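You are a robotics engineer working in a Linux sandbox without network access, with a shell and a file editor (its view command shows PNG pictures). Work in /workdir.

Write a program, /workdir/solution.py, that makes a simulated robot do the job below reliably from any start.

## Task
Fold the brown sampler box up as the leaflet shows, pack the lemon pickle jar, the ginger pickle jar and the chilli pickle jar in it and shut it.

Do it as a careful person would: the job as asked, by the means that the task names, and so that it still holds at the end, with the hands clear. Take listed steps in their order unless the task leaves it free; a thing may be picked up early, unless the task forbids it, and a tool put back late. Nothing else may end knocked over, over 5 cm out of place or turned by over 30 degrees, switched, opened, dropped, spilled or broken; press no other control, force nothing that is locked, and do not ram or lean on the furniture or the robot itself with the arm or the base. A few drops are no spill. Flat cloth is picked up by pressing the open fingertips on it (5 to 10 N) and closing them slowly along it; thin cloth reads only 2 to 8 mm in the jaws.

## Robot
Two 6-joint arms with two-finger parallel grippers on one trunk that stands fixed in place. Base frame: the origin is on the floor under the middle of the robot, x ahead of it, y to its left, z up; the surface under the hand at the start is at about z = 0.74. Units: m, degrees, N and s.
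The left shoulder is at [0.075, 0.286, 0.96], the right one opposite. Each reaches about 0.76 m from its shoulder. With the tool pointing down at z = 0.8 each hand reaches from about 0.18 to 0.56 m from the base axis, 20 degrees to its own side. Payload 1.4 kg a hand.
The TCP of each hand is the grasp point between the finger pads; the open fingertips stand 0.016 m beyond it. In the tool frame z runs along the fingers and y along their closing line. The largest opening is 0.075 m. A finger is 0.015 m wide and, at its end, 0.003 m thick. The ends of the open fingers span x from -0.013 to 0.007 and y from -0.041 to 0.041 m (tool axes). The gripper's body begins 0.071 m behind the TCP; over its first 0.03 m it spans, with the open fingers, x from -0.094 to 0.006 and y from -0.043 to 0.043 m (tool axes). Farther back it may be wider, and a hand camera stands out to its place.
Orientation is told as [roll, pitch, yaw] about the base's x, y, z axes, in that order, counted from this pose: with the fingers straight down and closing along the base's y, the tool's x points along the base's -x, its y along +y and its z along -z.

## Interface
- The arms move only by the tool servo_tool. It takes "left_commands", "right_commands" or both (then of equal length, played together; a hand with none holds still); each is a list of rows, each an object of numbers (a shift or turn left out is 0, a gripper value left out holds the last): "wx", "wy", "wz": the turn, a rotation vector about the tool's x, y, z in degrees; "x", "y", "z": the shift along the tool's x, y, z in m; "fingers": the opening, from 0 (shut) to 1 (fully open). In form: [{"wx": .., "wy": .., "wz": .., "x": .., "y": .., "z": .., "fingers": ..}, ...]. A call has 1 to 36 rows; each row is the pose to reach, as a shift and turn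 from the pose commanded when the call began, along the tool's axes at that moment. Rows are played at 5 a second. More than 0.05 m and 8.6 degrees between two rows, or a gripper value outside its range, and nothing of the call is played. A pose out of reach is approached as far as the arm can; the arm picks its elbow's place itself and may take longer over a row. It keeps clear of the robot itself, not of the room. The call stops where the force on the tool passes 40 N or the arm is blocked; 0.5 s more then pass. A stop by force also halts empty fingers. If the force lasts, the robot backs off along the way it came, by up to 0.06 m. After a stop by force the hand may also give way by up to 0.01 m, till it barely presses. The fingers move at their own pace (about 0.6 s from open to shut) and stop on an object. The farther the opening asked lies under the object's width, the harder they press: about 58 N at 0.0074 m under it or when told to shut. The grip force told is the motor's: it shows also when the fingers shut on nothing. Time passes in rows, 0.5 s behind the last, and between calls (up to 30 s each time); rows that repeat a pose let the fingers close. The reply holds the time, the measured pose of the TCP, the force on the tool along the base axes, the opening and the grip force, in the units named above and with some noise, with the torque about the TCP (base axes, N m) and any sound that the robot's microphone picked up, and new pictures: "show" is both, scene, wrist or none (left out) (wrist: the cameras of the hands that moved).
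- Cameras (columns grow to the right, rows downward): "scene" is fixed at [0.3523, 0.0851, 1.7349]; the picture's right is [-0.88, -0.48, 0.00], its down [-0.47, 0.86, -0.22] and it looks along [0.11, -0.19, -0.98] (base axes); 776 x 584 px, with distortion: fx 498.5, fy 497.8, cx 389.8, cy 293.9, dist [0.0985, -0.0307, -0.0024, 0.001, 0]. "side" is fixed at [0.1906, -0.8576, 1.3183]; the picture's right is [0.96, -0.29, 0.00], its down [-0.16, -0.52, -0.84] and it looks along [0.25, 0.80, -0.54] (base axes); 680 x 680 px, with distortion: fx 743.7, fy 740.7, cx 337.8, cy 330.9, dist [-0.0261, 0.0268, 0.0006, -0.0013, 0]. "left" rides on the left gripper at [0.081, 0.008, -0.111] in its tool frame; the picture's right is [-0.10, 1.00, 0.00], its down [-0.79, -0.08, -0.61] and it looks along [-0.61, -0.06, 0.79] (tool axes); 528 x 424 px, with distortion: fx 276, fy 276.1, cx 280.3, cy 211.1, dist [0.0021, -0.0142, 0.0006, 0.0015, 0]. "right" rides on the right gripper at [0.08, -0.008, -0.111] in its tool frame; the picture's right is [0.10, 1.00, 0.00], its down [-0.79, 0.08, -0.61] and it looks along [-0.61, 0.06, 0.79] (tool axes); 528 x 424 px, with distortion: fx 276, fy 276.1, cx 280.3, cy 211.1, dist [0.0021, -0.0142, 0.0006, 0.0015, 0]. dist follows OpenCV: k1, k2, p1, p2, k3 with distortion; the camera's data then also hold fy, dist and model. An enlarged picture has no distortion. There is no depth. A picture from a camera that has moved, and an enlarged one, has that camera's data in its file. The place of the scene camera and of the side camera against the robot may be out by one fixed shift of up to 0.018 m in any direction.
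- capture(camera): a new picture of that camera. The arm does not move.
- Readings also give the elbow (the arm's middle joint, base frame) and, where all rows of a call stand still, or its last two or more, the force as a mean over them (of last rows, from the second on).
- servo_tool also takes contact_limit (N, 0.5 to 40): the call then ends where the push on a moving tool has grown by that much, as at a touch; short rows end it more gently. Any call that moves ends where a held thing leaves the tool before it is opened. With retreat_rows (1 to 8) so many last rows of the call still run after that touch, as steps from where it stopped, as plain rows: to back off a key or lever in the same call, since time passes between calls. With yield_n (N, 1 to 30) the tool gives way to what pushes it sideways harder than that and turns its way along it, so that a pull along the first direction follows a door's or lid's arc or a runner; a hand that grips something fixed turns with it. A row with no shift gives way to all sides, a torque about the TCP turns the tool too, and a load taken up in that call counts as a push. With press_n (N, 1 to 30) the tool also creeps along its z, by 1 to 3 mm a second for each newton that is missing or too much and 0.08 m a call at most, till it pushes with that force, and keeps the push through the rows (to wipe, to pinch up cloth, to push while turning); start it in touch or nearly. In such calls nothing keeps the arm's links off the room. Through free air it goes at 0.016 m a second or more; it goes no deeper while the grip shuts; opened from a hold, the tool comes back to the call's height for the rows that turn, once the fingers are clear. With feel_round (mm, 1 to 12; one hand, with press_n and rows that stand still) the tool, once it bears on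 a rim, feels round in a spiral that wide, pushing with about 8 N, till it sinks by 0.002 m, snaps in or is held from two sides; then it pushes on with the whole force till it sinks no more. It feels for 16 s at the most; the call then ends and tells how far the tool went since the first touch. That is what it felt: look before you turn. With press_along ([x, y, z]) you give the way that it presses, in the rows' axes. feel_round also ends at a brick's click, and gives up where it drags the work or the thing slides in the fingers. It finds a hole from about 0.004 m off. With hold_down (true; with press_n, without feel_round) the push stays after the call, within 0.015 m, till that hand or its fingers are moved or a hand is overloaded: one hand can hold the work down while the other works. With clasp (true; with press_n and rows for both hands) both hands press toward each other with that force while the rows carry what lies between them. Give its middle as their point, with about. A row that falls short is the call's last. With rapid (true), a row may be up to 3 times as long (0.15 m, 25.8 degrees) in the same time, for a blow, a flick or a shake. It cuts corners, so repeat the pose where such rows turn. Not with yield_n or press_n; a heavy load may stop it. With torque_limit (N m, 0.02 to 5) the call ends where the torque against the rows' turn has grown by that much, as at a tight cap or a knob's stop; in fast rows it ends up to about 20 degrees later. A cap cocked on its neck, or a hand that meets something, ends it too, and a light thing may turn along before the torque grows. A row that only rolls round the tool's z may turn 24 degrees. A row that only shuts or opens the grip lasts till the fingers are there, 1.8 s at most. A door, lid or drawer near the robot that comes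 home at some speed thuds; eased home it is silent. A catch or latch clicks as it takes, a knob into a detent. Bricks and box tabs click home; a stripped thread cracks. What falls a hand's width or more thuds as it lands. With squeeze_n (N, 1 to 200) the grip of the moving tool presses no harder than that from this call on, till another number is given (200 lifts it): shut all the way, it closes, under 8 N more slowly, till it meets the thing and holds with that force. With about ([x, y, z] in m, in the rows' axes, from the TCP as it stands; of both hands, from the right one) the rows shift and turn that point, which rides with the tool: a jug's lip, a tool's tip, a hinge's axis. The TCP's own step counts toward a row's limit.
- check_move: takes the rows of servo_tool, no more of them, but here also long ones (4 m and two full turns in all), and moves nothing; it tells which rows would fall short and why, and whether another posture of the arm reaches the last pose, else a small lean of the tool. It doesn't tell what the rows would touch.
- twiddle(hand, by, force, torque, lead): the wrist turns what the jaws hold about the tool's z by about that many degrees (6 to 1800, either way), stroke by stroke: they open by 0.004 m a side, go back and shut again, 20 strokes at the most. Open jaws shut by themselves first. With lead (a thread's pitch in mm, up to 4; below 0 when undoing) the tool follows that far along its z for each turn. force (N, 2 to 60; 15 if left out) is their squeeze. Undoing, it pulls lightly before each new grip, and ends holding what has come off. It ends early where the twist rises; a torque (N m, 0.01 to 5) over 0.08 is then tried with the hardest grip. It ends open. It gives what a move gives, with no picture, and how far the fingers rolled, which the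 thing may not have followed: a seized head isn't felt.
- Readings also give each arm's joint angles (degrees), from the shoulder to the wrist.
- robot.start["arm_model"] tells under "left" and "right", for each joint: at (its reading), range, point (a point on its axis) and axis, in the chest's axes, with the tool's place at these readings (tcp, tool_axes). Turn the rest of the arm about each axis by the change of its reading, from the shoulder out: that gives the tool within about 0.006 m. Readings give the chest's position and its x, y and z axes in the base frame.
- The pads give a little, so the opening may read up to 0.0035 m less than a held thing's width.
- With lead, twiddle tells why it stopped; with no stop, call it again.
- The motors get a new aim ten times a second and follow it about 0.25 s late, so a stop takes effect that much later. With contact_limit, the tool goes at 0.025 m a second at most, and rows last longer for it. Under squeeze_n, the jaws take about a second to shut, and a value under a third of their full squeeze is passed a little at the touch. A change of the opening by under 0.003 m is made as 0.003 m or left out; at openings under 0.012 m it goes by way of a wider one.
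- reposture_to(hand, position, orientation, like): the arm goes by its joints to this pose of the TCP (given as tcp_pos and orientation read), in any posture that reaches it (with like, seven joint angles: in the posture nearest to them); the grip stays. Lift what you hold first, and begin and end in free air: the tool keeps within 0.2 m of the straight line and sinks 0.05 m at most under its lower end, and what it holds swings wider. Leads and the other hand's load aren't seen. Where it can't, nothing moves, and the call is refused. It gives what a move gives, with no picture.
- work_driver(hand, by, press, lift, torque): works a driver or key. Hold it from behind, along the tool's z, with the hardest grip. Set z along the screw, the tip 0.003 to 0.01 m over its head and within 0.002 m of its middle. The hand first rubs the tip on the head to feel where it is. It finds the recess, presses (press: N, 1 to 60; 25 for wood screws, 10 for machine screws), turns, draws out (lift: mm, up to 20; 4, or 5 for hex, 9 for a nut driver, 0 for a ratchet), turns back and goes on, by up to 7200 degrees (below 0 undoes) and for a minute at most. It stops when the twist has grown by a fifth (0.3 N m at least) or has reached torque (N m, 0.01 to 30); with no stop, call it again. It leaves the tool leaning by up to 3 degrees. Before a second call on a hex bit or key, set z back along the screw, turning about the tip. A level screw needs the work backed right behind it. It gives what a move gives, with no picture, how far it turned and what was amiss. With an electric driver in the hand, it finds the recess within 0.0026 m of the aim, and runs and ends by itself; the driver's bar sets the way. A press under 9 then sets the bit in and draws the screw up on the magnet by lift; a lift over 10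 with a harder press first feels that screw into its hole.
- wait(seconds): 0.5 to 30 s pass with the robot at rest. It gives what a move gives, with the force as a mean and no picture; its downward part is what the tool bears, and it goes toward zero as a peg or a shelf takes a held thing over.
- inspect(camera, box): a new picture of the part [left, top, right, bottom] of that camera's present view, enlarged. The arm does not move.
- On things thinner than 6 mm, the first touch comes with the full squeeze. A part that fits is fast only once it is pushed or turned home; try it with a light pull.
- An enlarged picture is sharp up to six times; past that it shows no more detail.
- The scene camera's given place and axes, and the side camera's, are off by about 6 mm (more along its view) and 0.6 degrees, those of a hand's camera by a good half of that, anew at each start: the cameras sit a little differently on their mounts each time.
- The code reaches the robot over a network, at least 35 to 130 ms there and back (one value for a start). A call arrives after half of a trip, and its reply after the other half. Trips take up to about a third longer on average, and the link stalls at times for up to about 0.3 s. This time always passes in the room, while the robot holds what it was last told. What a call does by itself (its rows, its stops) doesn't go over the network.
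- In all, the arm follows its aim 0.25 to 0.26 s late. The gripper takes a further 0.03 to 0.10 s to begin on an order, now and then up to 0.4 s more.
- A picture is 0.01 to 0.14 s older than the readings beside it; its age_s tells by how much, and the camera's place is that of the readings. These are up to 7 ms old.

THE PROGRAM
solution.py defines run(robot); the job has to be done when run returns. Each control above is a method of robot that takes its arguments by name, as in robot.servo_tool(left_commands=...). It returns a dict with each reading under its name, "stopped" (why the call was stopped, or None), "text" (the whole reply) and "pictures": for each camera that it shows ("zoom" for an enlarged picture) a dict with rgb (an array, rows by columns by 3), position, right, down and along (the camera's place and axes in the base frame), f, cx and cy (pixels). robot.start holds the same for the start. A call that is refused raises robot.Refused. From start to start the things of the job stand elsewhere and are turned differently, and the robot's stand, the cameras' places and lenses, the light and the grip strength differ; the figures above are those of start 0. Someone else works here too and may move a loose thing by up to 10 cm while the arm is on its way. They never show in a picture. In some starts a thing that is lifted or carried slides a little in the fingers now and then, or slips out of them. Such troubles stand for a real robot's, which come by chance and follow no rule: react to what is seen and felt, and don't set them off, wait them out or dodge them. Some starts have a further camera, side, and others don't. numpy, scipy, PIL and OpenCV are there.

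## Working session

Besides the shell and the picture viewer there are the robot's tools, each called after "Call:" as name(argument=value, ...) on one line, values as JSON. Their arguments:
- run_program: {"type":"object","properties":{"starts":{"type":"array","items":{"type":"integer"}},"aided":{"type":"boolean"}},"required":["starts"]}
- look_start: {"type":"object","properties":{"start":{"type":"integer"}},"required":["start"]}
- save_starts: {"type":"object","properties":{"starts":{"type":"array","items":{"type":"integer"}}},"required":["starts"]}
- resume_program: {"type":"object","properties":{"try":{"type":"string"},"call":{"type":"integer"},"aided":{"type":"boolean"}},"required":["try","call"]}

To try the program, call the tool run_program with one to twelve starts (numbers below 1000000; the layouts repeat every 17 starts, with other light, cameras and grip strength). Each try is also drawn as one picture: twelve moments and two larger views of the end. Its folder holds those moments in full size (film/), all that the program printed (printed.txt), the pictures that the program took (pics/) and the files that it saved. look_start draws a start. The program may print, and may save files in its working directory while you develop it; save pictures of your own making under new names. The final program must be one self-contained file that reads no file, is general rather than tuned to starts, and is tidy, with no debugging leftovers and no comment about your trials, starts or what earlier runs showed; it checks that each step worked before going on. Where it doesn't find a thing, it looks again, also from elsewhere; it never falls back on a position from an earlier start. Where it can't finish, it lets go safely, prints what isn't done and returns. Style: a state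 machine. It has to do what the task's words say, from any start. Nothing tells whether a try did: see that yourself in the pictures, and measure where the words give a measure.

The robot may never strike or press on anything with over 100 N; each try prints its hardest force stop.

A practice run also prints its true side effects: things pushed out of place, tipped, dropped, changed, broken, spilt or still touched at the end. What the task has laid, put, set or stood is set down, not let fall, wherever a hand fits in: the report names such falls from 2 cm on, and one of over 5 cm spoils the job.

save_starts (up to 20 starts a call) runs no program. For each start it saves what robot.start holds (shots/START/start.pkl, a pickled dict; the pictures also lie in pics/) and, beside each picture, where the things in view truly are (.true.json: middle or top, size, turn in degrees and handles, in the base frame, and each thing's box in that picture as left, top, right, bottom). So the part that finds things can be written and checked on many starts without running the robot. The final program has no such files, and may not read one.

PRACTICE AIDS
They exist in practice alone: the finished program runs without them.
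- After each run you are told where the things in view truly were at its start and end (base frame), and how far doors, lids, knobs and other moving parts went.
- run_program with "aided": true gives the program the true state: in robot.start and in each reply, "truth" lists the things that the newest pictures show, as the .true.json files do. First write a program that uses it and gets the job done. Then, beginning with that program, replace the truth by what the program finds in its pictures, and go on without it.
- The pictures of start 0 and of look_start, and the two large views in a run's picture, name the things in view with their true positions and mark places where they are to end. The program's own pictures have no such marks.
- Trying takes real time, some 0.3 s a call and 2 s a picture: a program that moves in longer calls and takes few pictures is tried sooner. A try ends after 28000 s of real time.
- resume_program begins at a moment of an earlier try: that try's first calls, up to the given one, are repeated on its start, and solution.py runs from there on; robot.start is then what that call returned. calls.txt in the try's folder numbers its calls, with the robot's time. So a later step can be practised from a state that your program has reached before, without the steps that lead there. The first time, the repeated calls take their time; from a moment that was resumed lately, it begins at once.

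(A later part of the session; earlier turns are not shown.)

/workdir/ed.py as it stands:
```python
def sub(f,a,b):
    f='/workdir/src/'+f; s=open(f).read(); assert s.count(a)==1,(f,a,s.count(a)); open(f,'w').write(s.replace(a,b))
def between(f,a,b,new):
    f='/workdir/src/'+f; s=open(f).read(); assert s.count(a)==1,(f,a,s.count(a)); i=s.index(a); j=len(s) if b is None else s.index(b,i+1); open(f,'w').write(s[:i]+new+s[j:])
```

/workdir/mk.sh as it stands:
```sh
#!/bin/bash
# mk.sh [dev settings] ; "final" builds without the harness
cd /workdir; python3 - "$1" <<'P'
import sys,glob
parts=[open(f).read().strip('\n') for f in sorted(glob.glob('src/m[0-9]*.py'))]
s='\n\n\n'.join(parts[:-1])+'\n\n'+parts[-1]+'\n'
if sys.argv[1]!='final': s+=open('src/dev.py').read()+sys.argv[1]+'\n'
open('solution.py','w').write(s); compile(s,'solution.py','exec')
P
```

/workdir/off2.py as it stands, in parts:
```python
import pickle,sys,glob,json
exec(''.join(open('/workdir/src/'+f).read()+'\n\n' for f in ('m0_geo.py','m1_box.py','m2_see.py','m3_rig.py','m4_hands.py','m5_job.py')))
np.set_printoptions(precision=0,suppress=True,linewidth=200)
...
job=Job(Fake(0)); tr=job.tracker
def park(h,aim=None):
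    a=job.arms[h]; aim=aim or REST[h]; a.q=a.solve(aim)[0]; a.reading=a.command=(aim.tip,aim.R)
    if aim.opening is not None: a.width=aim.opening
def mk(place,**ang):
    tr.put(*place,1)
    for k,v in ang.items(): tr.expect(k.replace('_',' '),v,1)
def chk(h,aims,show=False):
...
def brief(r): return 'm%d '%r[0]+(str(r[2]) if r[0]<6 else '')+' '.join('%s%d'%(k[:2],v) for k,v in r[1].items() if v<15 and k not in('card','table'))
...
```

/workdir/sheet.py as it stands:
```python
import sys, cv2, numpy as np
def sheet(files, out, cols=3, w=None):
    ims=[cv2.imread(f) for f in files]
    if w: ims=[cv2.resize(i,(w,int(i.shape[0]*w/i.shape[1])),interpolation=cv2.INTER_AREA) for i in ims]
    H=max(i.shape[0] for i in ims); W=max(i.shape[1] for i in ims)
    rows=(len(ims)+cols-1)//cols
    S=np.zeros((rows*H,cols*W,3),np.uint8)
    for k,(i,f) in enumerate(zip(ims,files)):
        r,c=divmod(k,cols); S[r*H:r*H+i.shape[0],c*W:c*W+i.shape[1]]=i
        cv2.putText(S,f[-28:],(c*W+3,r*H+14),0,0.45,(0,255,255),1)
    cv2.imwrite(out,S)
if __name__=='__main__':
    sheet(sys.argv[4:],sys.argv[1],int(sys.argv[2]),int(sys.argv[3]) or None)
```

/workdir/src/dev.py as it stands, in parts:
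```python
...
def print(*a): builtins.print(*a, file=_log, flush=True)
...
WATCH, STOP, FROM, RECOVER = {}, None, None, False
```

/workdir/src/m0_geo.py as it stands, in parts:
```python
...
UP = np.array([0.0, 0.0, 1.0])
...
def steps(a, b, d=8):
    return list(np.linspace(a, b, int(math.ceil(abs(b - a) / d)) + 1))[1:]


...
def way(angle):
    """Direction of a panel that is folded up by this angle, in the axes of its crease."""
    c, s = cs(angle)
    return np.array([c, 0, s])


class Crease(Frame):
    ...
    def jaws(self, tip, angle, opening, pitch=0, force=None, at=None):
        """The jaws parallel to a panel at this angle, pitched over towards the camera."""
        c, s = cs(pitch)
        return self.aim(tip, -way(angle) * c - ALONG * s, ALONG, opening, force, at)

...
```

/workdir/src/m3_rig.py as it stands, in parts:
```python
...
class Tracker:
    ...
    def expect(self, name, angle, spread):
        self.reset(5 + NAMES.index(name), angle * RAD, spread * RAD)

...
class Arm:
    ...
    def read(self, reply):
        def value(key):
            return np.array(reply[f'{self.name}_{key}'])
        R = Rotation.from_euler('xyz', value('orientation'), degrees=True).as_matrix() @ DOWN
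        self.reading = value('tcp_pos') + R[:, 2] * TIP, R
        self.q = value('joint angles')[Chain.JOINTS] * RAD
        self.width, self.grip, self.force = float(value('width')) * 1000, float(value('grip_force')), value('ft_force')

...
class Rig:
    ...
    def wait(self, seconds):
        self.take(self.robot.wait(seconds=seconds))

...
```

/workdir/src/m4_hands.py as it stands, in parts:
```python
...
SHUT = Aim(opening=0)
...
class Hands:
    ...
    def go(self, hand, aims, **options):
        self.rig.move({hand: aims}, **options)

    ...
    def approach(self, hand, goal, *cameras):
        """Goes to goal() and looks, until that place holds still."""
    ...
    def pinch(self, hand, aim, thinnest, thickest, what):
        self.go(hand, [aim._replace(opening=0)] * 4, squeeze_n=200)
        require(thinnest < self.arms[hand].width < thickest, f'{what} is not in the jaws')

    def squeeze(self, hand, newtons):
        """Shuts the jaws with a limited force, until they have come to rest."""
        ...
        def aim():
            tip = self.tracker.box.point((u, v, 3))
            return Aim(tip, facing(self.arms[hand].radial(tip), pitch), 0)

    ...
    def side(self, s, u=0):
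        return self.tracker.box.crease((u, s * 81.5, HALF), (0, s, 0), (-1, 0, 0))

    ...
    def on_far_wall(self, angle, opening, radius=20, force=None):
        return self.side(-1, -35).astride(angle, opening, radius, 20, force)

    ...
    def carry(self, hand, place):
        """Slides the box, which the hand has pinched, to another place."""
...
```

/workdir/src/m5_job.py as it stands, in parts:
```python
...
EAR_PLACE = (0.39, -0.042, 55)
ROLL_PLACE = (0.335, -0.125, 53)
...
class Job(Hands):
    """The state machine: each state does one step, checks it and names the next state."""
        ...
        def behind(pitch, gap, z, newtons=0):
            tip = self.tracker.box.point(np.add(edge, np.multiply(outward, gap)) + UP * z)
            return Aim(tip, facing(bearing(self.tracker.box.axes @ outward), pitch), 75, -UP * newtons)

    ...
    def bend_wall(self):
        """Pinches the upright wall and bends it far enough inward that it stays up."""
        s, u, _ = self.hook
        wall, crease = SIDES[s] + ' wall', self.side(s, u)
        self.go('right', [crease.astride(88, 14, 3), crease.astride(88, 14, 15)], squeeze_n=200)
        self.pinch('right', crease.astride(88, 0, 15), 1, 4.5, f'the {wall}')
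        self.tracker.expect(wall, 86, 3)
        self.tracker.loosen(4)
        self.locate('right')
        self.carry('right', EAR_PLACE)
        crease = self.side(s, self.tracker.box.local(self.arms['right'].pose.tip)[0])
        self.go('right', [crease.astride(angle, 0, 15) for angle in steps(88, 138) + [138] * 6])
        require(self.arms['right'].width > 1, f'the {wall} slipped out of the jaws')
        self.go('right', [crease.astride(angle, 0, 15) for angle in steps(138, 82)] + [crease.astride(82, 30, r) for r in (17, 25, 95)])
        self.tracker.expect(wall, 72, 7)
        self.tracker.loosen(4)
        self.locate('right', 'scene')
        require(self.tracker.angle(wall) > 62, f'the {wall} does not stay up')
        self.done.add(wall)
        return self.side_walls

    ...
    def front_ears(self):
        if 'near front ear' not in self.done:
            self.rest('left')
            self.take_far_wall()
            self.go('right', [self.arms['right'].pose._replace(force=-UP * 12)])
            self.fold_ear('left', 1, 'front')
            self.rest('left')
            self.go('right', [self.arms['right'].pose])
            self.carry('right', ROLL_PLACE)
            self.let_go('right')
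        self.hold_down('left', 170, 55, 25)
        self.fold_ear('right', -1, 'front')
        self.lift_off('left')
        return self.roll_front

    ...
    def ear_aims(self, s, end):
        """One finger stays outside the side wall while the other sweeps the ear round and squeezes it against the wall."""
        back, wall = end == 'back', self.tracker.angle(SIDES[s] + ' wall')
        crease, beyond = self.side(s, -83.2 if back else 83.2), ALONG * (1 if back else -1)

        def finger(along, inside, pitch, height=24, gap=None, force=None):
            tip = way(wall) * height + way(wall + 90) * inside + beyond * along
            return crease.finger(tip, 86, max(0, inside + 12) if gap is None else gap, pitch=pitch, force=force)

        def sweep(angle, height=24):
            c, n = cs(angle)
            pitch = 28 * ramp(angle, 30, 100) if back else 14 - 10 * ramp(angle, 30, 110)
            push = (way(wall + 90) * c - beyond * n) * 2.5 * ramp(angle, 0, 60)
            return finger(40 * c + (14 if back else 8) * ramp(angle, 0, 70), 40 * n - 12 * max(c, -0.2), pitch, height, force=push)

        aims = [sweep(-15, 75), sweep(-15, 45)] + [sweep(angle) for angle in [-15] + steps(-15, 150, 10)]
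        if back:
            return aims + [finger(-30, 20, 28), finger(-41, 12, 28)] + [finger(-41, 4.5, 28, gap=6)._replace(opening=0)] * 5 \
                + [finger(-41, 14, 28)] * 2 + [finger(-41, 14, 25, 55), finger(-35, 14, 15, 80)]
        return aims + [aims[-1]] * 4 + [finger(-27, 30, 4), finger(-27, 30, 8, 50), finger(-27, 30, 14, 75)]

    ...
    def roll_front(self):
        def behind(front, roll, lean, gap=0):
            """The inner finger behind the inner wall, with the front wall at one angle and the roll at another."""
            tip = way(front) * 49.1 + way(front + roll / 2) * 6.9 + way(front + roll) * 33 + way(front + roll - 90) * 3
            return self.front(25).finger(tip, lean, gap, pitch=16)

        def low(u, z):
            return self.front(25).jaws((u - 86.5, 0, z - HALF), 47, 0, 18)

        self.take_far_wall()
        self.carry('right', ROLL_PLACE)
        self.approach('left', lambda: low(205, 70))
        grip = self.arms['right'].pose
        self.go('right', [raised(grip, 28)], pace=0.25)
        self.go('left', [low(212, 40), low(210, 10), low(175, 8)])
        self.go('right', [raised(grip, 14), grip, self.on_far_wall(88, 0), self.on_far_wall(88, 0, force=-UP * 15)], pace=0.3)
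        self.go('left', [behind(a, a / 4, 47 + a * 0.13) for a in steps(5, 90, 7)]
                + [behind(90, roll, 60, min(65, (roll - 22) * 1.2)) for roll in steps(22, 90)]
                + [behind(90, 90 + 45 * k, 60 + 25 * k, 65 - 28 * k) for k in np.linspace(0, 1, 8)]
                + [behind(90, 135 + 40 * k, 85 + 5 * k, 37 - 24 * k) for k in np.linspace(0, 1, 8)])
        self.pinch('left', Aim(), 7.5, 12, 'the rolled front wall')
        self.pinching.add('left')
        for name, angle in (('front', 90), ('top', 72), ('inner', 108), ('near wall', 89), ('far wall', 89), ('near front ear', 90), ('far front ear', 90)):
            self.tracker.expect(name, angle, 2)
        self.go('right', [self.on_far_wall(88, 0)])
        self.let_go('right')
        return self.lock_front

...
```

Call:
resume_program(try="076_start13", call=45, aided=true)

```text
start 13: the program ran to its end; ended at 281 s after 127 calls; force stops 1, the hardest at 43 N; side effects: sampler front is still touched; sampler inner is still touched; sampler left side is still touched; picture: runs/078_start13/film.png
truly, at the start (base frame, m): brown sampler box middle [0.503, -0.16, 0.741], turned 155.0 degrees; lemon pickle jar middle [0.582, 0.055, 0.76], turned 112.0 degrees; brown sampler box inside top [0.503, -0.162, 0.743], turned 155.0 degrees; ginger pickle jar middle [0.44, 0.176, 0.76], turned 132.0 degrees; chilli pickle jar middle [0.687, -0.004, 0.76], turned 164.0 degrees; brown sampler box right side middle [0.407, -0.116, 0.741], turned to 0.0 degrees (shut 90.0, open 0.0); brown sampler box right back ear middle [0.361, -0.217, 0.741], turned to 0.0 degrees (shut 90.0, open 0.0); brown sampler box right front ear middle [0.454, -0.014, 0.741], turned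 to -0.0 degrees (shut 90.0, open 0.0); brown sampler box right lid wing middle [0.324, -0.32, 0.741], turned to 0.0 degrees (shut 90.0, open 0.0); brown sampler box back wall middle [0.457, -0.261, 0.741], turned to -0.0 degrees (shut 90.0, open 0.0); brown sampler box inner wall middle [0.573, -0.009, 0.741], turned to 0.0 degrees (shut 90.0, open 0.0); brown sampler box wall top middle [0.561, -0.034, 0.741], turned to -0.0 degrees (shut 90.0, open 0.0); brown sampler box lid middle [0.413, -0.358, 0.741], turned to 0.0 degrees (shut 90.0, open 0.0); brown sampler box front wall middle [0.55, -0.059, 0.741], turned to -0.0 degrees (shut 90.0, open 0.0); brown sampler box left side middle [0.6, -0.205, 0.741], turned to 0.0 degrees (shut 90.0, open 0.0); brown sampler box left back ear middle [0.553, -0.305, 0.741], turned to 0.0 degrees (shut 90.0, open 0.0)
truly, at the end (base frame, m): brown sampler box middle [0.33, -0.135, 0.741], turned 143.0 degrees; lemon pickle jar middle [0.592, 0.102, 0.76], turned 116.0 degrees; brown sampler box inside top [0.329, -0.137, 0.743], turned 143.0 degrees; ginger pickle jar middle [0.501, 0.171, 0.76], turned 134.0 degrees; chilli pickle jar middle [0.687, -0.004, 0.76], turned 164.0 degrees; brown sampler box wall top middle [0.379, -0.07, 0.791], turned to 83.3 degrees (shut 90.0, open 0.0); brown sampler box inner wall middle [0.363, -0.092, 0.79], turned to 7.2 degrees (shut 90.0, open 0.0); brown sampler box left side middle [0.396, -0.185, 0.766], turned to 88.7 degrees (shut 90.0, open 0.0); brown sampler box front wall middle [0.382, -0.067, 0.766], turned to 91.3 degrees (shut 90.0, open 0.0); brown sampler box left back ear middle [0.323, -0.235, 0.767], turned to 89.7 degrees (shut 90.0, open 0.0); brown sampler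 box right front ear middle [0.305, -0.047, 0.766], turned to 162.0 degrees (shut 90.0, open 0.0); brown sampler box left front ear middle [0.417, -0.11, 0.767], turned to 111.8 degrees (shut 90.0, open 0.0); brown sampler box right side middle [0.265, -0.086, 0.766], turned to 89.5 degrees (shut 90.0, open 0.0); brown sampler box back wall middle [0.263, -0.224, 0.742], turned to 0.1 degrees (shut 90.0, open 0.0); brown sampler box right back ear middle [0.237, -0.169, 0.766], turned to 89.9 degrees (shut 90.0, open 0.0); brown sampler box left lid wing middle [0.274, -0.369, 0.742], turned to 1.0 degrees (shut 90.0, open 0.0)
truly, parts that move: brown sampler box right side turns from 90 (shut) to 0 (open) degrees: 0 at the start, 0 to 126.5 on the way, 89.5 at the end; brown sampler box right back ear turns from 90 (shut) to 0 (open) degrees: 0 at the start, -0.7 to 91 on the way, 89.9 at the end; brown sampler box right front ear turns from 90 (shut) to 0 (open) degrees: -0 at the start, -0.3 to 162 on the way, 162 at the end; brown sampler box right lid wing turns from 90 (shut) to 0 (open) degrees: 0 at the start, 0 to 1.1 on the way, 1.1 at the end; brown sampler box back wall turns from 90 (shut) to 0 (open) degrees: -0 at the start, -1.6 to 1 on the way, 0.1 at the end; brown sampler box inner wall turns from 90 (shut) to 0 (open) degrees: 0 at the start, 0 to 7.2 on the way, 7.2 at the end; brown sampler box wall top turns from 90 (shut) to 0 (open) degrees: -0 at the start, -0.5 to 83.3 on the way, 83.3 at the end; brown sampler box lid turns from 90 (shut) to 0 (open) degrees: 0 at the start, -0.3 to 1.1 on the way, 0 at the end
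```

```bash
cd /workdir; cat $(ls -d runs/* | tail -1)/log.txt | cut -c1-200
```

```text
resumed 0.0037 /workdir/runs/076_start13/snap045.pkl
== side_walls call 45 t78 cpu0
== claw_wall call 45 t78 cpu1
  a0 S approach<claw_wall:1327 s0.86 z1 box(394 -111 66 t0) err(3 7 -0.8)
  a1 R approach<claw_wall:1327 s0.70 z1
    claw_wall:1331 r tip[-50. 105.   4.] F[ 2. -2. 22.] w74.7 g0 
    claw_wall:1333 r tip[-51. 107.   3.] F[-3.  2. 22.] w50.3 g5 
    squeeze<claw_wall:1335 r tip[-51. 108.   3.] F[ 1.  3. 22.] w47.3 g21 
    squeeze<claw_wall:1335 r tip[-51. 108.   3.] F[ 1.  4. 21.] w47.3 g19 
    claw_wall:1339 r tip[-51.  98.  22.] F[-1. -3. 26.] w44.8 g21 
    claw_wall:1341 r tip[-52. 105.  38.] F[ 1. -1. -1.] w73.7 g0 
== claw_wall call 54 t101 cpu1
  a2 R approach<claw_wall:1329 s0.70 z1 Nwa=26-3
    claw_wall:1331 r tip[-50. 106.   4.] F[ 0. -1. 22.] w73.3 g0 
    claw_wall:1333 r tip[-50. 106.   3.] F[-1.  1. 21.] w50.3 g2 
    squeeze<claw_wall:1335 r tip[-49.  91.   4.] F[ 2. -2. 21.] w2.5 g23 
    squeeze<claw_wall:1335 r tip[-49.  91.   4.] F[ 2. -3. 20.] w2.5 g24 
== bend_wall call 60 t111 cpu2
    bend_wall:1350 r tip[-51.  80.  16.] F[ 1.  1. -1.] w12.2 g2 a3 Nwa=70-47 box(399 -116 65 t3) err(-3 11 0.1)
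    pinch<bend_wall:1351 r tip[-51.  80.  16.] F[2. 0. 0.] w3.4 g6 a4 Nwa=81-58 box(395 -114 65 t3) err(1 9 0.1)
  a5 R bend_wall:1354 s0.55 z5 Nwa=81-1 err(1 6 -0.5)
    carry<bend_wall:1355 r tip[ 22. 121.  18.] F[ 1. -1.  1.] w3.4 g6 a6 box(391 -52 55 t3) err(5 -56 9.5)
  a7 S carry<bend_wall:1355 s0.84 z2 err(2 8 -0.5)
  a8 R carry<bend_wall:1355 s0.50 z5
    bend_wall:1357 r tip[-53.  70.  23.] F[ 1.  3. 18.] w3.2 g55 a9 Fwa=6-6 Nwa=126-48 box(399 -58 55 t6) err(-6 14 -0.5)
    bend_wall:1359 r tip[-50.  95.  94.] F[ 0.  1. -2.] w30.0 g0 a10 Fwa=1-2 Nwa=68+10 box(388 -52 55 t0) err(5 8 -0.5)
  a11 R bend_wall:1362 s0.78 z4 Nwa=68-3 err(2 5 -0.5)
  a12 S bend_wall:1362 s0.86 z5 err(2 8 -0.4)
== side_walls call 75 t128 cpu4
== claw_wall call 75 t128 cpu4
  a13 S approach<claw_wall:1327 s0.81 z0
  a14 R approach<claw_wall:1327 s0.75 z1
    claw_wall:1331 r tip[  -1. -105.    2.] F[ 5. -0. 12.] w73.7 g0 
    claw_wall:1333 r tip[  -0. -105.   -1.] F[-2.  1. 23.] w50.5 g5 
    squeeze<claw_wall:1335 r tip[   0. -105.   -1.] F[ 2. -3. 23.] w49.0 g21 
    claw_wall:1339 r tip[ -2. -95.  21.] F[ 1.  4. 24.] w44.6 g21 
    claw_wall:1341 r tip[  -1. -104.   37.] F[ 6. -4. -2.] w73.9 g0 
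== claw_wall call 83 t149 cpu5
  a15 R approach<claw_wall:1329 s0.80 z5 Fwa=27-2 box(384 -50 55 t0)
    claw_wall:1331 r tip[  -0. -106.    2.] F[-2.  2. 11.] w73.7 g0 
    claw_wall:1333 r tip[   0. -105.   -1.] F[ 3. -2. 25.] w50.2 g3 
    squeeze<claw_wall:1335 r tip[ -1. -90.   0.] F[ 4.  0. 25.] w2.5 g23 
    squeeze<claw_wall:1335 r tip[ -1. -90.   0.] F[ 4. -0. 25.] w2.5 g23 
== bend_wall call 89 t159 cpu5
    bend_wall:1350 r tip[ -2. -80.  15.] F[-1. -1. -1.] w13.9 g2 a16 Fwa=68-43 box(378 -48 55 t3) err(10 6 0.2)
    pinch<bend_wall:1351 r tip[ -2. -80.  15.] F[ 5. -2.  0.] w2.1 g55 a17 Fwa=84-58 box(382 -51 55 t3) err(6 9 0.2)
  a18 R bend_wall:1354 s0.51 z2 Fwa=84+1 err(2 8 1.0)
    carry<bend_wall:1355 r tip[  0. -84.  17.] F[-4.  3.  2.] w2.1 g55 a19
  a20 S carry<bend_wall:1355 s0.79 z10 Nwa=68-7
  a21 R carry<bend_wall:1355 NONE
    bend_wall:1357 r tip[  1. -71.  19.] F[ 0. -3. 19.] w3.6 g55 a22 Fwa=127-44 box(376 -47 56 t5) err(10 4 -0.9)
    bend_wall:1359 r tip[  1. -94.  94.] F[-0. -0. -2.] w30.0 g0 a23 Fwa=69+15 box(382 -51 55 t0) err(4 8 0.1)
  a24 R bend_wall:1362 s0.74 z4 Fwa=69-4
  a25 S bend_wall:1362 s0.82 z6 Nwa=68-4
== side_walls call 104 t172 cpu7
== back_ears call 104 t172 cpu7
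  a26 L approach<hold_down:1055 s0.65 z9
    hold_down<back_ears:1371 l tip[164.  27.   3.] F[-1.  3. 25.] w0.0 g42 a27
  a28 R approach<fold_ear:1395 s0.64 z7
    fold_ear:1396 r tip[-49. 116.  80.] F[-2. -1. -0.] w25.8 g0 a29 Nwa=58+7 NBea=91-91 box(385 -52 56 t0) err(0 8 -1.6)
  a30 R fold_ear:1399 s0.75 z14 Nwa=58-1 NBea=90+2 err(2 9 -0.5)
  a31 S fold_ear:1399 s0.89 z6
  a32 R approach<fold_ear:1395 s0.71 z11
    fold_ear:1396 r tip[ -48. -117.   79.] F[-6.  4. -0.] w26.2 g0 a33 Fwa=60+4 FBea=90-90
  a34 R fold_ear:1399 s0.76 z7 Fwa=60-2 FBea=90+2
  a35 S fold_ear:1399 s0.76 z5
    lift_off<back_ears:1374 l tip[164.  28.  71.] F[-0.  2. -3.] w0.0 g42 a36
== front_ears call 123 t210 cpu12
  a37 R approach<take_far_wall:1075 s0.71 z8 FBea=90-1
    take_far_wall<front_ears:1380 r tip[-35. -92.  19.] F[ 3. -5. -2.] w40.3 g0 a38
    pinch<take_far_wall:1078 r tip[-35. -91.  19.] F[-1.  1.  0.] w2.1 g55 a39 Fwa=55+1
    front_ears:1381 r tip[-34. -93.  16.] F[ 1. -3.  9.] w2.1 g54 a40 box(388 -53 56 t0)
  a41 L approach<fold_ear:1395 s0.84 z1
    fold_ear:1396 l tip[ 58. 121.  76.] F[-0. -1. -2.] w42.4 g0 a42 NFea=87-87
  a43 L fold_ear:1399 s0.78 z2 NFea=86+3
  a44 S fold_ear:1399 s0.78 z8 Fwa=55-2 FBea=90-4
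    front_ears:1384 r tip[-35. -90.  19.] F[ 2. -4.  1.] w2.1 g55 a45 err(3 6 0.1)
    carry<front_ears:1385 r tip[-136.  -86.   19.] F[ 2. -4.  1.] w2.1 g55 a46 box(333 -130 53 t0) err(57 84 3.1)
  a47 S carry<front_ears:1385 s0.80 z2 err(2 7 -0.2)
  a48 R carry<front_ears:1385 s0.72 z10 NBea=90-1
    let_go<front_ears:1386 r tip[ -43. -103.   88.] F[-3.  2. -2.] w28.1 g0 a49
  a50 L approach<hold_down:1055 s0.74 z11
    hold_down<front_ears:1387 l tip[171.  63.   1.] F[-0.  2. 27.] w0.0 g40 a51
  a52 R approach<fold_ear:1395 s0.72 z1
    fold_ear:1396 r tip[  54. -127.   78.] F[ 5. -4. -0.] w42.4 g0 a53 FFea=84-84
  a54 R fold_ear:1399 s0.66 z10 FFea=84+3 NFea=86-1
  a55 S fold_ear:1399 s0.82 z8 NBea=90-4
    lift_off<front_ears:1389 l tip[172.  64.  68.] F[-1. -4. -2.] w0.0 g40 a56
== roll_front call 159 t258 cpu16
  a58 L approach<roll_front:1437 s0.69 z3 Fwa=53+1
   ! roll_front:1442 stopped in row 36 (left hand): the force on the tool passed its limit at 43 N
TROUBLE stopped in row 36 (left hand): the force on the tool passed its limit at 43 N (the readings are from after the stop); the commanded pose is now the measured one [('roll_front', 1442), ('go', 9
  a59  fro=91-91 top=83-83 inn=7-7 Fwa=89-35 FFea=112-24 Nwa=89-35 NFea=162-78 box(330 -135 53 t0) err(3 12 -0.9)
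  a60 
  a61 
END call 172 t281 cpu17
```

```bash
cd /workdir && cat e12.py | cut -c1-260; cat runs/031_start0/printed.txt | cut -c1-230 | tail -32; python3 sheet.py v/a.png 3 520 runs/078_start13/a05[4589].png runs/078_start13/a06[01].png
```

```text
def main(robot):
    g=Rig(robot,0); B=g.B
    off(g,'left',B.P(200,0,100),yawR(-20,0))
    off(g,'right')
    h='right'; S=Hinge(B.P(-30,-81.5,1.5),B.D(0,-1),UP,B.D(-1,0)); pit=20; e=75
    g.go(h,[S.arc(e,40,r=90,pitch=pit),S.arc(e,40,r=20,pitch=pit),S.arc(e,0,r=20,pitch=pit),S.arc(e,0,r=20,pitch=pit)],say='pinch')
    p,R=g.cmd[h]; g.go(h,[W(p+UP*.028)],step=.01,say='lifted')
    H=Hinge(B.P(86.5,0,1.5),B.D(1,0),UP,B.D(0,1))
    g.go('left',[H.inner(B.P(230,0,50),45,0),H.inner(B.P(215,0,9),45,0),H.inner(B.P(175,0,7),45,0)],say='under'); g.look('left')
    g.go(h,[W(p+UP*.014),W(p,R),S.arc(88,0,r=20,pitch=pit),S.arc(88,0,r=20,pitch=pit,F=-UP*15)],step=.01,say='down'); g.look('left')
    def at(a,psi,e,w=0,r=33,f=None): return H.inner(chain(H,a,psi,r,3),e,w,f)
    g.go('left',[at(a,a*.25,45+a*.15) for a in steps(5,45)],say='45'); g.look('left')
    g.go('left',[at(a,a*.25,45+a*.15) for a in steps(45,90)],say='90'); g.look('left')
    g.go('left',[at(90,s,60,min(65,(s-22)*1.2)) for s in steps(22,90)],say='psi90'); g.look('left'); g.look('side',(60,0,20))
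    g.go('left',[at(90,90+45*k,60+25*k,65-28*k) for k in np.linspace(0,1,8)],say='psi135'); g.look('left'); g.tell('right')
    g.go('left',[at(90,135+40*k,85+5*k,37-24*k) for k in np.linspace(0,1,8)],say='psi175'); g.look('left')
    g.go('left',[W(f=0)]*3,say='shut'); g.look('left')
```

View /workdir/v/a.png

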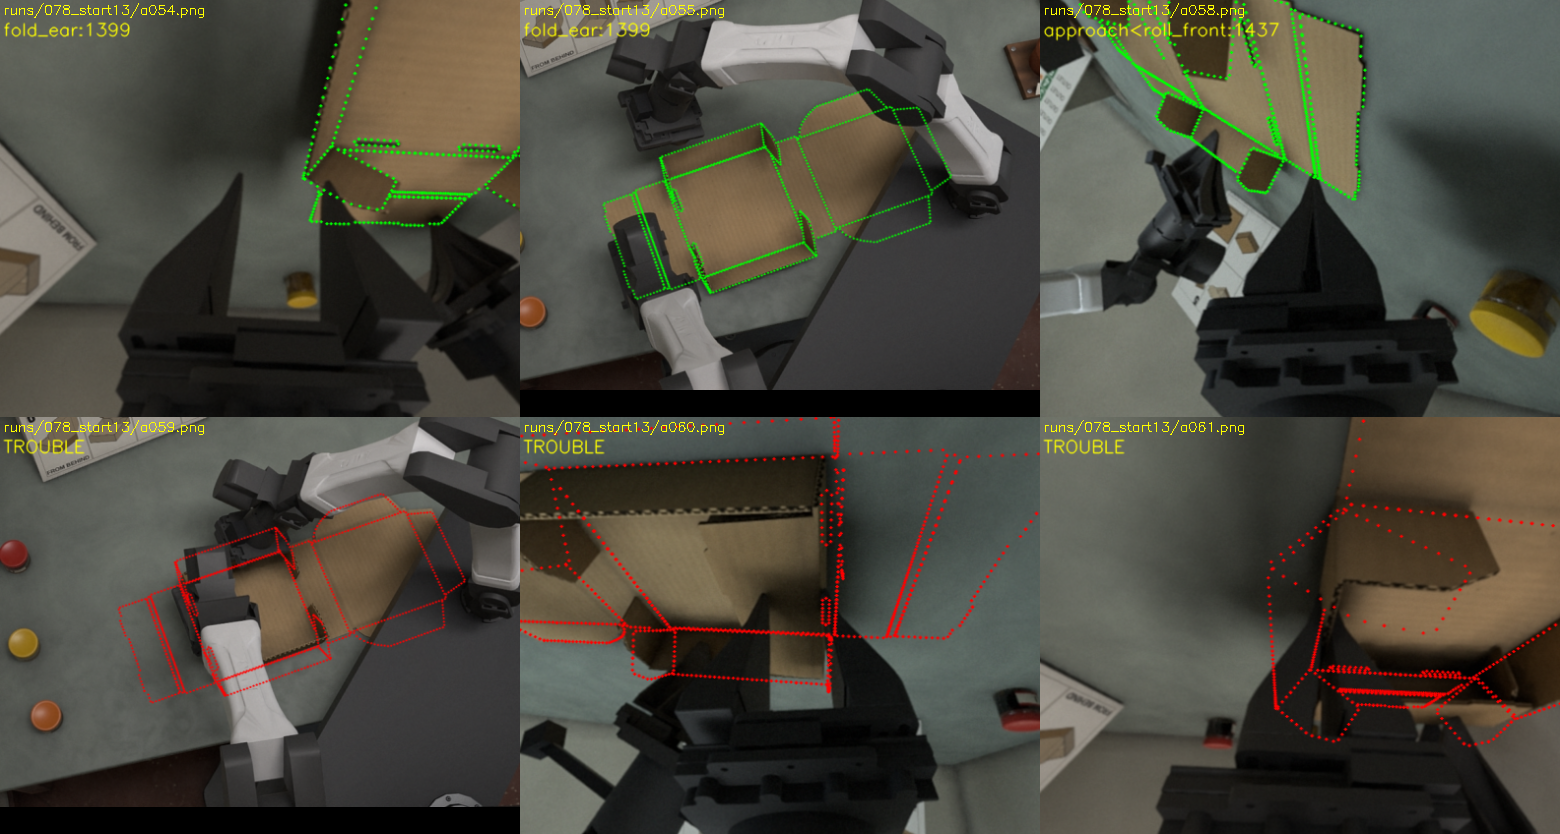

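```bash
cd /workdir && ls runs/031_start0 | head -30 | tr '\n' ' '; for t in 031 047; do cat runs/${t}_start0/log.txt 2>/dev/null | cut -c1-250 | tail -24; done
```

```text
a00.png a01.png a02.png a03.png a04.png a05.png a06.png a07.png a08.png calls.txt film film.png log.txt pics printed.txt rec.pkl solution.py resumed 0.0003 /workdir/runs/030_start0/rec.pkl
pinch   t319.9 r tip(-30 -87 21) z(0.34 0.24 -0.91) F(-1 2 0) T(-0.0 -0.0 0.1) w2.0 g58
lifted  t321.2 r tip(-30 -87 47) z(0.34 0.24 -0.91) F(-1 1 -1) T(-0.0 0.0 0.0) w2.0 g58
under   t323.8 l tip(180 2 4) z(-0.69 0.00 -0.72) F(4 -2 -0) T(0.0 0.0 -0.0) w0.0 g40
  >> 0  {'Lbe': 82.3, 'Lfe': 78.6, 'Lside': 66.7, 'Lwing': 1.3, 'Rbe': 73.7, 'Rfe': 81.8, 'Rside': 72.3, 'back wall': -1.5, 'front wall': 1.0, 'inner wall': 1.1} box [0.387, -0.097, 0.755] 173.0 tilt 7
down    t326.3 r tip(-30 -81 21) z(0.32 0.03 -0.95) F(-3 -4 15) T(0.1 -0.4 0.1) w2.0 g58
  >> 1  {'Lbe': 82.3, 'Lfe': 78.6, 'Lside': 87.0, 'Lwing': 1.3, 'Rbe': 73.7, 'Rfe': 81.8, 'Rside': 72.3, 'front wall': 3.4, 'inner wall': 1.8, 'wall top': 2.3} box [0.388, -0.096, 0.741] 173.0 tilt 0
45      t328.1 l tip(161 5 63) z(-0.59 0.00 -0.81) F(6 -0 0) T(-0.1 0.0 -0.1) w0.0 g41
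  >> 2  {'Lbe': 82.3, 'Lfe': 78.9, 'Lside': 86.8, 'Lwing': 1.3, 'Rbe': 73.7, 'Rfe': 81.8, 'Rside': 72.3, 'front wall': 28.1, 'inner wall': 13.0, 'wall top': 14.6} box [0.388, -0.096, 0.741] 173.0 tilt 0
90      t330.1 l tip(85 3 89) z(-0.52 0.00 -0.86) F(1 -2 1) T(0.0 0.0 -0.1) w0.0 g40
  >> 3  {'Lbe': 82.3, 'Lfe': 89.2, 'Lside': 87.0, 'Lwing': 1.3, 'Rbe': 73.7, 'Rfe': 88.3, 'Rside': 72.3, 'front wall': 86.4, 'inner wall': 6.4, 'wall top': 7.3} box [0.388, -0.096, 0.741] 173.0 tilt 0
psi90   t332.7 l tip(76 3 51) z(-0.54 0.01 -0.84) F(1 1 6) T(-0.0 0.2 -0.1) w64.0 g1
  >> 4  {'Lbe': 82.3, 'Lfe': 90.5, 'Lside': 87.2, 'Lwing': 1.2, 'Rbe': 73.7, 'Rfe': 105.5, 'Rside': 74.8, 'front wall': 90.5, 'inner wall': 13.8, 'wall top': 48.2} box [0.388, -0.096, 0.741] 173.0 tilt 0
  >> 5  {'Lbe': 82.3, 'Lfe': 90.5, 'Lside': 87.2, 'Lwing': 1.2, 'Rbe': 73.7, 'Rfe': 105.5, 'Rside': 74.8, 'front wall': 90.5, 'inner wall': 13.8, 'wall top': 48.2} box [0.388, -0.096, 0.741] 173.0 tilt 0
psi135  t335.3 l tip(72 5 40) z(-0.13 0.01 -0.99) F(-1 -3 12) T(-0.0 0.3 -0.0) w36.6 g0
  >> 6  {'Lbe': 82.3, 'Lfe': 93.6, 'Lside': 87.7, 'Lwing': 1.2, 'Rbe': 73.6, 'Rfe': 108.3, 'Rside': 91.6, 'front wall': 90.6, 'inner wall': 31.6, 'wall top': 75.4} box [0.388, -0.096, 0.741] 173.0 tilt 0
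        t335.3 r tip(-31 -80 21) z(0.32 0.03 -0.95) F(-2 -1 15) T(-0.2 -0.4 0.1) w2.0 g58
psi175  t337.9 l tip(83 5 25) z(-0.02 0.01 -1.00) F(-1 -7 9) T(0.0 0.3 -0.1) w13.2 g23
  >> 7  {'Lbe': 82.3, 'Lfe': 89.7, 'Lside': 87.9, 'Lwing': 1.2, 'Rbe': 73.6, 'Rfe': 89.7, 'Rside': 88.2, 'front wall': 89.1, 'inner wall': 96.8, 'wall top': 74.1} box [0.388, -0.096, 0.741] 173.0 tilt 0
shut    t339.3 l tip(87 4 25) z(-0.01 0.01 -1.00) F(1 2 10) T(0.2 -0.4 -0.3) w8.6 g58
  >> 8  {'Lbe': 82.3, 'Lfe': 89.6, 'Lside': 88.2, 'Lwing': 1.2, 'Rbe': 73.6, 'Rfe': 89.6, 'Rside': 88.4, 'front wall': 89.8, 'inner wall': 108.4, 'wall top': 71.7} box [0.388, -0.096, 0.741] 173.0 tilt 0
resumed 0.0005 /workdir/runs/038_start0/rec.pkl
carry   t349.3 l tip(107 97 20) z(-0.02 0.33 -0.94) F(-2 -6 3) T(-0.1 -0.0 -0.0) w8.6 g34
  >> 0  Lfe=90 Lside=88 Lwing=1 Rbe=74 Rfe=90 Rside=88 front=90 inner=113 top=67 box 341 -73 743 90 1
loose   t350.7 l tip(86 45 20) z(0.01 0.41 -0.91) F(2 3 9) T(-1.0 -0.1 -0.0) w9.2 g8
  >> 1   box 339 -72 743 -269 1
   ! stopped in row 1 (left hand): the held thing left the tool
press   t352.7 l tip(85 41 24) z(0.03 0.46 -0.89) F(2 2 21) T(-2.4 0.0 -0.0) w9.2 g9
  >> 2  inner=104 top=76 box 340 -72 746 -268 3
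   ! heard: click, click
press   t354.0 l tip(86 41 29) z(0.04 0.51 -0.86) F(1 0 26) T(-3.4 0.1 0.1) w9.2 g9
  >> 3  inner=100 top=80 box 341 -73 750 -268 6
press   t355.2 l tip(88 43 27) z(0.04 0.53 -0.85) F(2 0 28) T(-3.4 0.2 0.0) w9.2 g8
  >> 4   box 341 -73 752 -268 7
press   t356.4 l tip(88 43 26) z(0.04 0.53 -0.85) F(-1 -0 30) T(-3.8 0.2 -0.0) w9.2 g8
  >> 5  inner=98 top=83
  >> 6  
ease    t358.2 l tip(88 44 23) z(0.03 0.44 -0.90) F(1 -1 6) T(-0.7 0.1 0.1) w25.1 g0
  >> 7  inner=95 top=84 box 341 -76 742 -268 0
  >> 8  
```

```bash
cd /workdir
cat > t22.py <<'P'
exec(open('/workdir/off2.py').read())
for place in (ROLL_PLACE,EAR_PLACE):
    mk(place,near_wall=60,far_wall=60); park('right',job.on_far_wall(60,2))
    for u in (20,45,65):
        for pitch in (0,10,-10):
            c=job.side(1,u); print(u,pitch,brief(chk('left',[c.jaws(way(a)*36+way(a-90)*5+UP*z,86,0,pitch) for a,z in ((40,50),(40,0),(94,0))])),end=' | ')
    print()
P
python3 t22.py
```

```text
20 0 m11  | 20 10 m5 [ 59.  36. 104.  39. 101. 113.]ch13 | 20 -10 m15  | 45 0 m14  | 45 10 m9  | 45 -10 m19  | 65 0 m17  | 65 10 m12  | 65 -10 m22  | 
20 0 m23  | 20 10 m18  | 20 -10 m29  | 45 0 m28  | 45 10 m22  | 45 -10 m33  | 65 0 m31  | 65 10 m26  | 65 -10 m36  | 
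```

```bash
cd /workdir && python3 - <<'P'
exec(open('ed.py').read())
sub('m4_hands.py','''        self.go(hand, [aim._replace(opening=0)] * 4, squeeze_n=200)
''','''        self.go(hand, [aim._replace(opening=0)] * 4, squeeze_n=200)
        self.squeeze(hand, 200) if self.arms[hand].grip < 30 else None
''')
sub('m4_hands.py','''        self.squeeze(hand, 200) if self.arms[hand].grip < 30 else None
''','''        if self.arms[hand].grip < 30:
            self.go(hand, [SHUT])
''')
sub('m5_job.py','''steps(88, 138) + [138] * 6])
''','''steps(88, 138)])
        self.rig.wait(12)
''')
sub('m5_job.py',"for angle in [-15] + steps(-15, 150, 10)]","for angle in [-15] + steps(-15, 150 if back else 138, 10)]")
sub('m5_job.py','''        self.carry('right', ROLL_PLACE)
        self.approach('left', lambda: low(205, 70))
''','''        self.carry('right', ROLL_PLACE)
        self.approach('left', lambda: beside(40, 45))
        self.go('left', [beside(40)] + [beside(angle) for angle in steps(40, 96) + [96] * 3 + steps(96, 55, 3)] + [beside(40), beside(40, 45)])
        self.tracker.expect('near wall', 73, 4)
        self.approach('left', lambda: low(205, 70))
''')
sub('m5_job.py','''        def low(u, z):''','''        def beside(angle, up=0):
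            """The shut fingers outside the near wall, which has to stand as upright as it can for its ear to be caught."""
            return self.side(1, 45).jaws(way(angle) * 38 + way(angle - 90) * 5 + UP * up, min(angle, 86) / 2 + 40, 0)

        def low(u, z):''')
sub('m5_job.py','''for a in steps(5, 90, 7)]
                + [behind(90, roll, 60, min(65, (roll - 22) * 1.2)) for roll in steps(22, 90)]
                + [behind(90, 90 + 45 * k, 60 + 25 * k, 65 - 28 * k) for k in np.linspace(0, 1, 8)]
                + [behind(90, 135''','''for a in steps(5, 90, 7)])
        self.go('left', [behind(90, roll, 60, min(65, (roll - 22) * 1.2)) for roll in steps(22, 90)])
        self.go('left', [behind(90, 90 + 45 * k, 60 + 25 * k, 65 - 28 * k) for k in np.linspace(0, 1, 8)])
        self.go('left', [behind(90, 135''')
P
./mk.sh "WATCH={'roll_front':'hand','lock_front':'hand','back_wall':'scene'}"
```

```text
(no output)
```

Call:
resume_program(try="078_start13", call=159, aided=true)

```text
start 13: the program ran to its end; ended at 303 s after 29 calls; force stops 1, the hardest at 41 N; side effects: sampler front is still touched; sampler inner is still touched; sampler left side is still touched; picture: runs/079_start13/film.png
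truly, at the start (base frame, m): brown sampler box middle [0.503, -0.16, 0.741], turned 155.0 degrees; lemon pickle jar middle [0.582, 0.055, 0.76], turned 112.0 degrees; brown sampler box inside top [0.503, -0.162, 0.743], turned 155.0 degrees; ginger pickle jar middle [0.44, 0.176, 0.76], turned 132.0 degrees; chilli pickle jar middle [0.687, -0.004, 0.76], turned 164.0 degrees; brown sampler box right side middle [0.407, -0.116, 0.741], turned to 0.0 degrees (shut 90.0, open 0.0); brown sampler box right back ear middle [0.361, -0.217, 0.741], turned to 0.0 degrees (shut 90.0, open 0.0); brown sampler box right front ear middle [0.454, -0.014, 0.741], turned to -0.0 degrees (shut 90.0, open 0.0); brown sampler box right lid wing middle [0.324, -0.32, 0.741], turned to 0.0 degrees (shut 90.0, open 0.0); brown sampler box back wall middle [0.457, -0.261, 0.741], turned to -0.0 degrees (shut 90.0, open 0.0); brown sampler box inner wall middle [0.573, -0.009, 0.741], turned to 0.0 degrees (shut 90.0, open 0.0); brown sampler box wall top middle [0.561, -0.034, 0.741], turned to -0.0 degrees (shut 90.0, open 0.0); brown sampler box lid middle [0.413, -0.358, 0.741], turned to 0.0 degrees (shut 90.0, open 0.0); brown sampler box front wall middle [0.55, -0.059, 0.741], turned to -0.0 degrees (shut 90.0, open 0.0); brown sampler box left side middle [0.6, -0.205, 0.741], turned to 0.0 degrees (shut 90.0, open 0.0); brown sampler box left back ear middle [0.553, -0.305, 0.741], turned to 0.0 degrees (shut 90.0, open 0.0)
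truly, at the end (base frame, m): brown sampler box middle [0.329, -0.136, 0.741], turned 143.0 degrees; lemon pickle jar middle [0.592, 0.102, 0.76], turned 116.0 degrees; brown sampler box inside top [0.328, -0.137, 0.743], turned 143.0 degrees; ginger pickle jar middle [0.501, 0.171, 0.76], turned 134.0 degrees; chilli pickle jar middle [0.687, -0.004, 0.76], turned 164.0 degrees; brown sampler box wall top middle [0.379, -0.07, 0.791], turned to 82.1 degrees (shut 90.0, open 0.0); brown sampler box inner wall middle [0.362, -0.092, 0.789], turned to 12.3 degrees (shut 90.0, open 0.0); brown sampler box left side middle [0.395, -0.185, 0.766], turned to 88.4 degrees (shut 90.0, open 0.0); brown sampler box right front ear middle [0.319, -0.049, 0.765], turned to 133.9 degrees (shut 90.0, open 0.0); brown sampler box front wall middle [0.381, -0.067, 0.766], turned to 90.8 degrees (shut 90.0, open 0.0); brown sampler box left back ear middle [0.322, -0.235, 0.767], turned to 89.7 degrees (shut 90.0, open 0.0); brown sampler box left front ear middle [0.419, -0.105, 0.767], turned to 98.7 degrees (shut 90.0, open 0.0); brown sampler box right side middle [0.265, -0.087, 0.766], turned to 91.6 degrees (shut 90.0, open 0.0); brown sampler box back wall middle [0.262, -0.224, 0.742], turned to 0.1 degrees (shut 90.0, open 0.0); brown sampler box right back ear middle [0.236, -0.17, 0.765], turned to 89.9 degrees (shut 90.0, open 0.0); brown sampler box left lid wing middle [0.273, -0.369, 0.742], turned to 1.0 degrees (shut 90.0, open 0.0)
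truly, parts that move: brown sampler box right side turns from 90 (shut) to 0 (open) degrees: 0 at the start, 0 to 126.5 on the way, 91.6 at the end; brown sampler box right back ear turns from 90 (shut) to 0 (open) degrees: 0 at the start, -0.7 to 91 on the way, 89.9 at the end; brown sampler box right front ear turns from 90 (shut) to 0 (open) degrees: -0 at the start, -0.3 to 134.6 on the way, 133.9 at the end; brown sampler box right lid wing turns from 90 (shut) to 0 (open) degrees: 0 at the start, 0 to 1.1 on the way, 1.1 at the end; brown sampler box back wall turns from 90 (shut) to 0 (open) degrees: -0 at the start, -1.5 to 1 on the way, 0.1 at the end; brown sampler box inner wall turns from 90 (shut) to 0 (open) degrees: 0 at the start, 0 to 13.1 on the way, 12.3 at the end; brown sampler box wall top turns from 90 (shut) to 0 (open) degrees: -0 at the start, -0.5 to 82.1 on the way, 82.1 at the end; brown sampler box lid turns from 90 (shut) to 0 (open) degrees: 0 at the start, -0.3 to 1.1 on the way, 0 at the end
```

```bash
cd /workdir; cat $(ls -d runs/* | tail -1)/log.txt | cut -c1-200
```

```text
resumed 0.0006 /workdir/runs/078_start13/snap159.pkl
== roll_front call 159 t258 cpu1
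  a0 R approach<take_far_wall:1077 s0.76 z6 Fwa=56-3 FFea=83+4 FBea=90-4 Nwa=56-2 NFea=86-2 NBea=90-4 box(331 -129 52 t0) err(2 6 0.1)
    take_far_wall<roll_front:1442 r tip[-34. -93.  19.] F[-0.  0.  2.] w39.3 g0 a1
    pinch<take_far_wall:1080 r tip[-34. -93.  19.] F[ 1. -1.  3.] w2.1 g55 a2 Fwa=52+1
  a3 L approach<roll_front:1444 s0.82 z7 FFea=83+1
    roll_front:1445 l tip[ 45. 115.  65.] F[ 1.  1. -3.] w0.0 g40 a4 Nwa=69-15
  a5 L approach<roll_front:1447 s0.68 z4 Nwa=69+0
    roll_front:1449 r tip[-33. -95.  46.] F[-2.  4.  0.] w2.1 g55 a6 Fwa=46+6 box(333 -130 52 t6) err(-0 7 0.1)
    roll_front:1450 l tip[181.  25.   4.] F[1. 6. 2.] w0.0 g40 a7 box(330 -135 53 t6) err(3 12 -0.9)
    roll_front:1451 r tip[-39. -83.  21.] F[-1. -2. 16.] w2.1 g55 a8 fro=5-5 top=2-2 Fwa=88-36 box(329 -135 53 t0)
    roll_front:1452 l tip[79. 24. 86.] F[ 2. -3. -0.] w0.0 g40 a9 fro=87-87 top=6-7 inn=5-5 FFea=89-4 NFea=88-4
    roll_front:1453 l tip[71. 24. 49.] F[1. 0. 6.] w63.8 g1 a10 fro=91-91 top=60-60 inn=13-13 FFea=94-9 Nwa=74-5 NFea=118-33
    roll_front:1454 l tip[60. 25. 46.] F[ 3.  5. 27.] w37.6 g4 a11 top=82-82 FFea=99-14 Nwa=92-23 NFea=135-50
   ! roll_front:1455 stopped in row 8 (left hand): the force on the tool passed its limit at 41 N
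    roll_front:1455 l tip[60. 25. 49.] F[ 3.  4. 15.] w34.6 g7 a12
TROUBLE stopped in row 8 (left hand): the force on the tool passed its limit at 41 N (the readings are from after the stop); the commanded pose is now the measured one [('roll_front', 1455), ('go', 98
  a13 
  a14 
  a15 
END call 188 t303 cpu6
```

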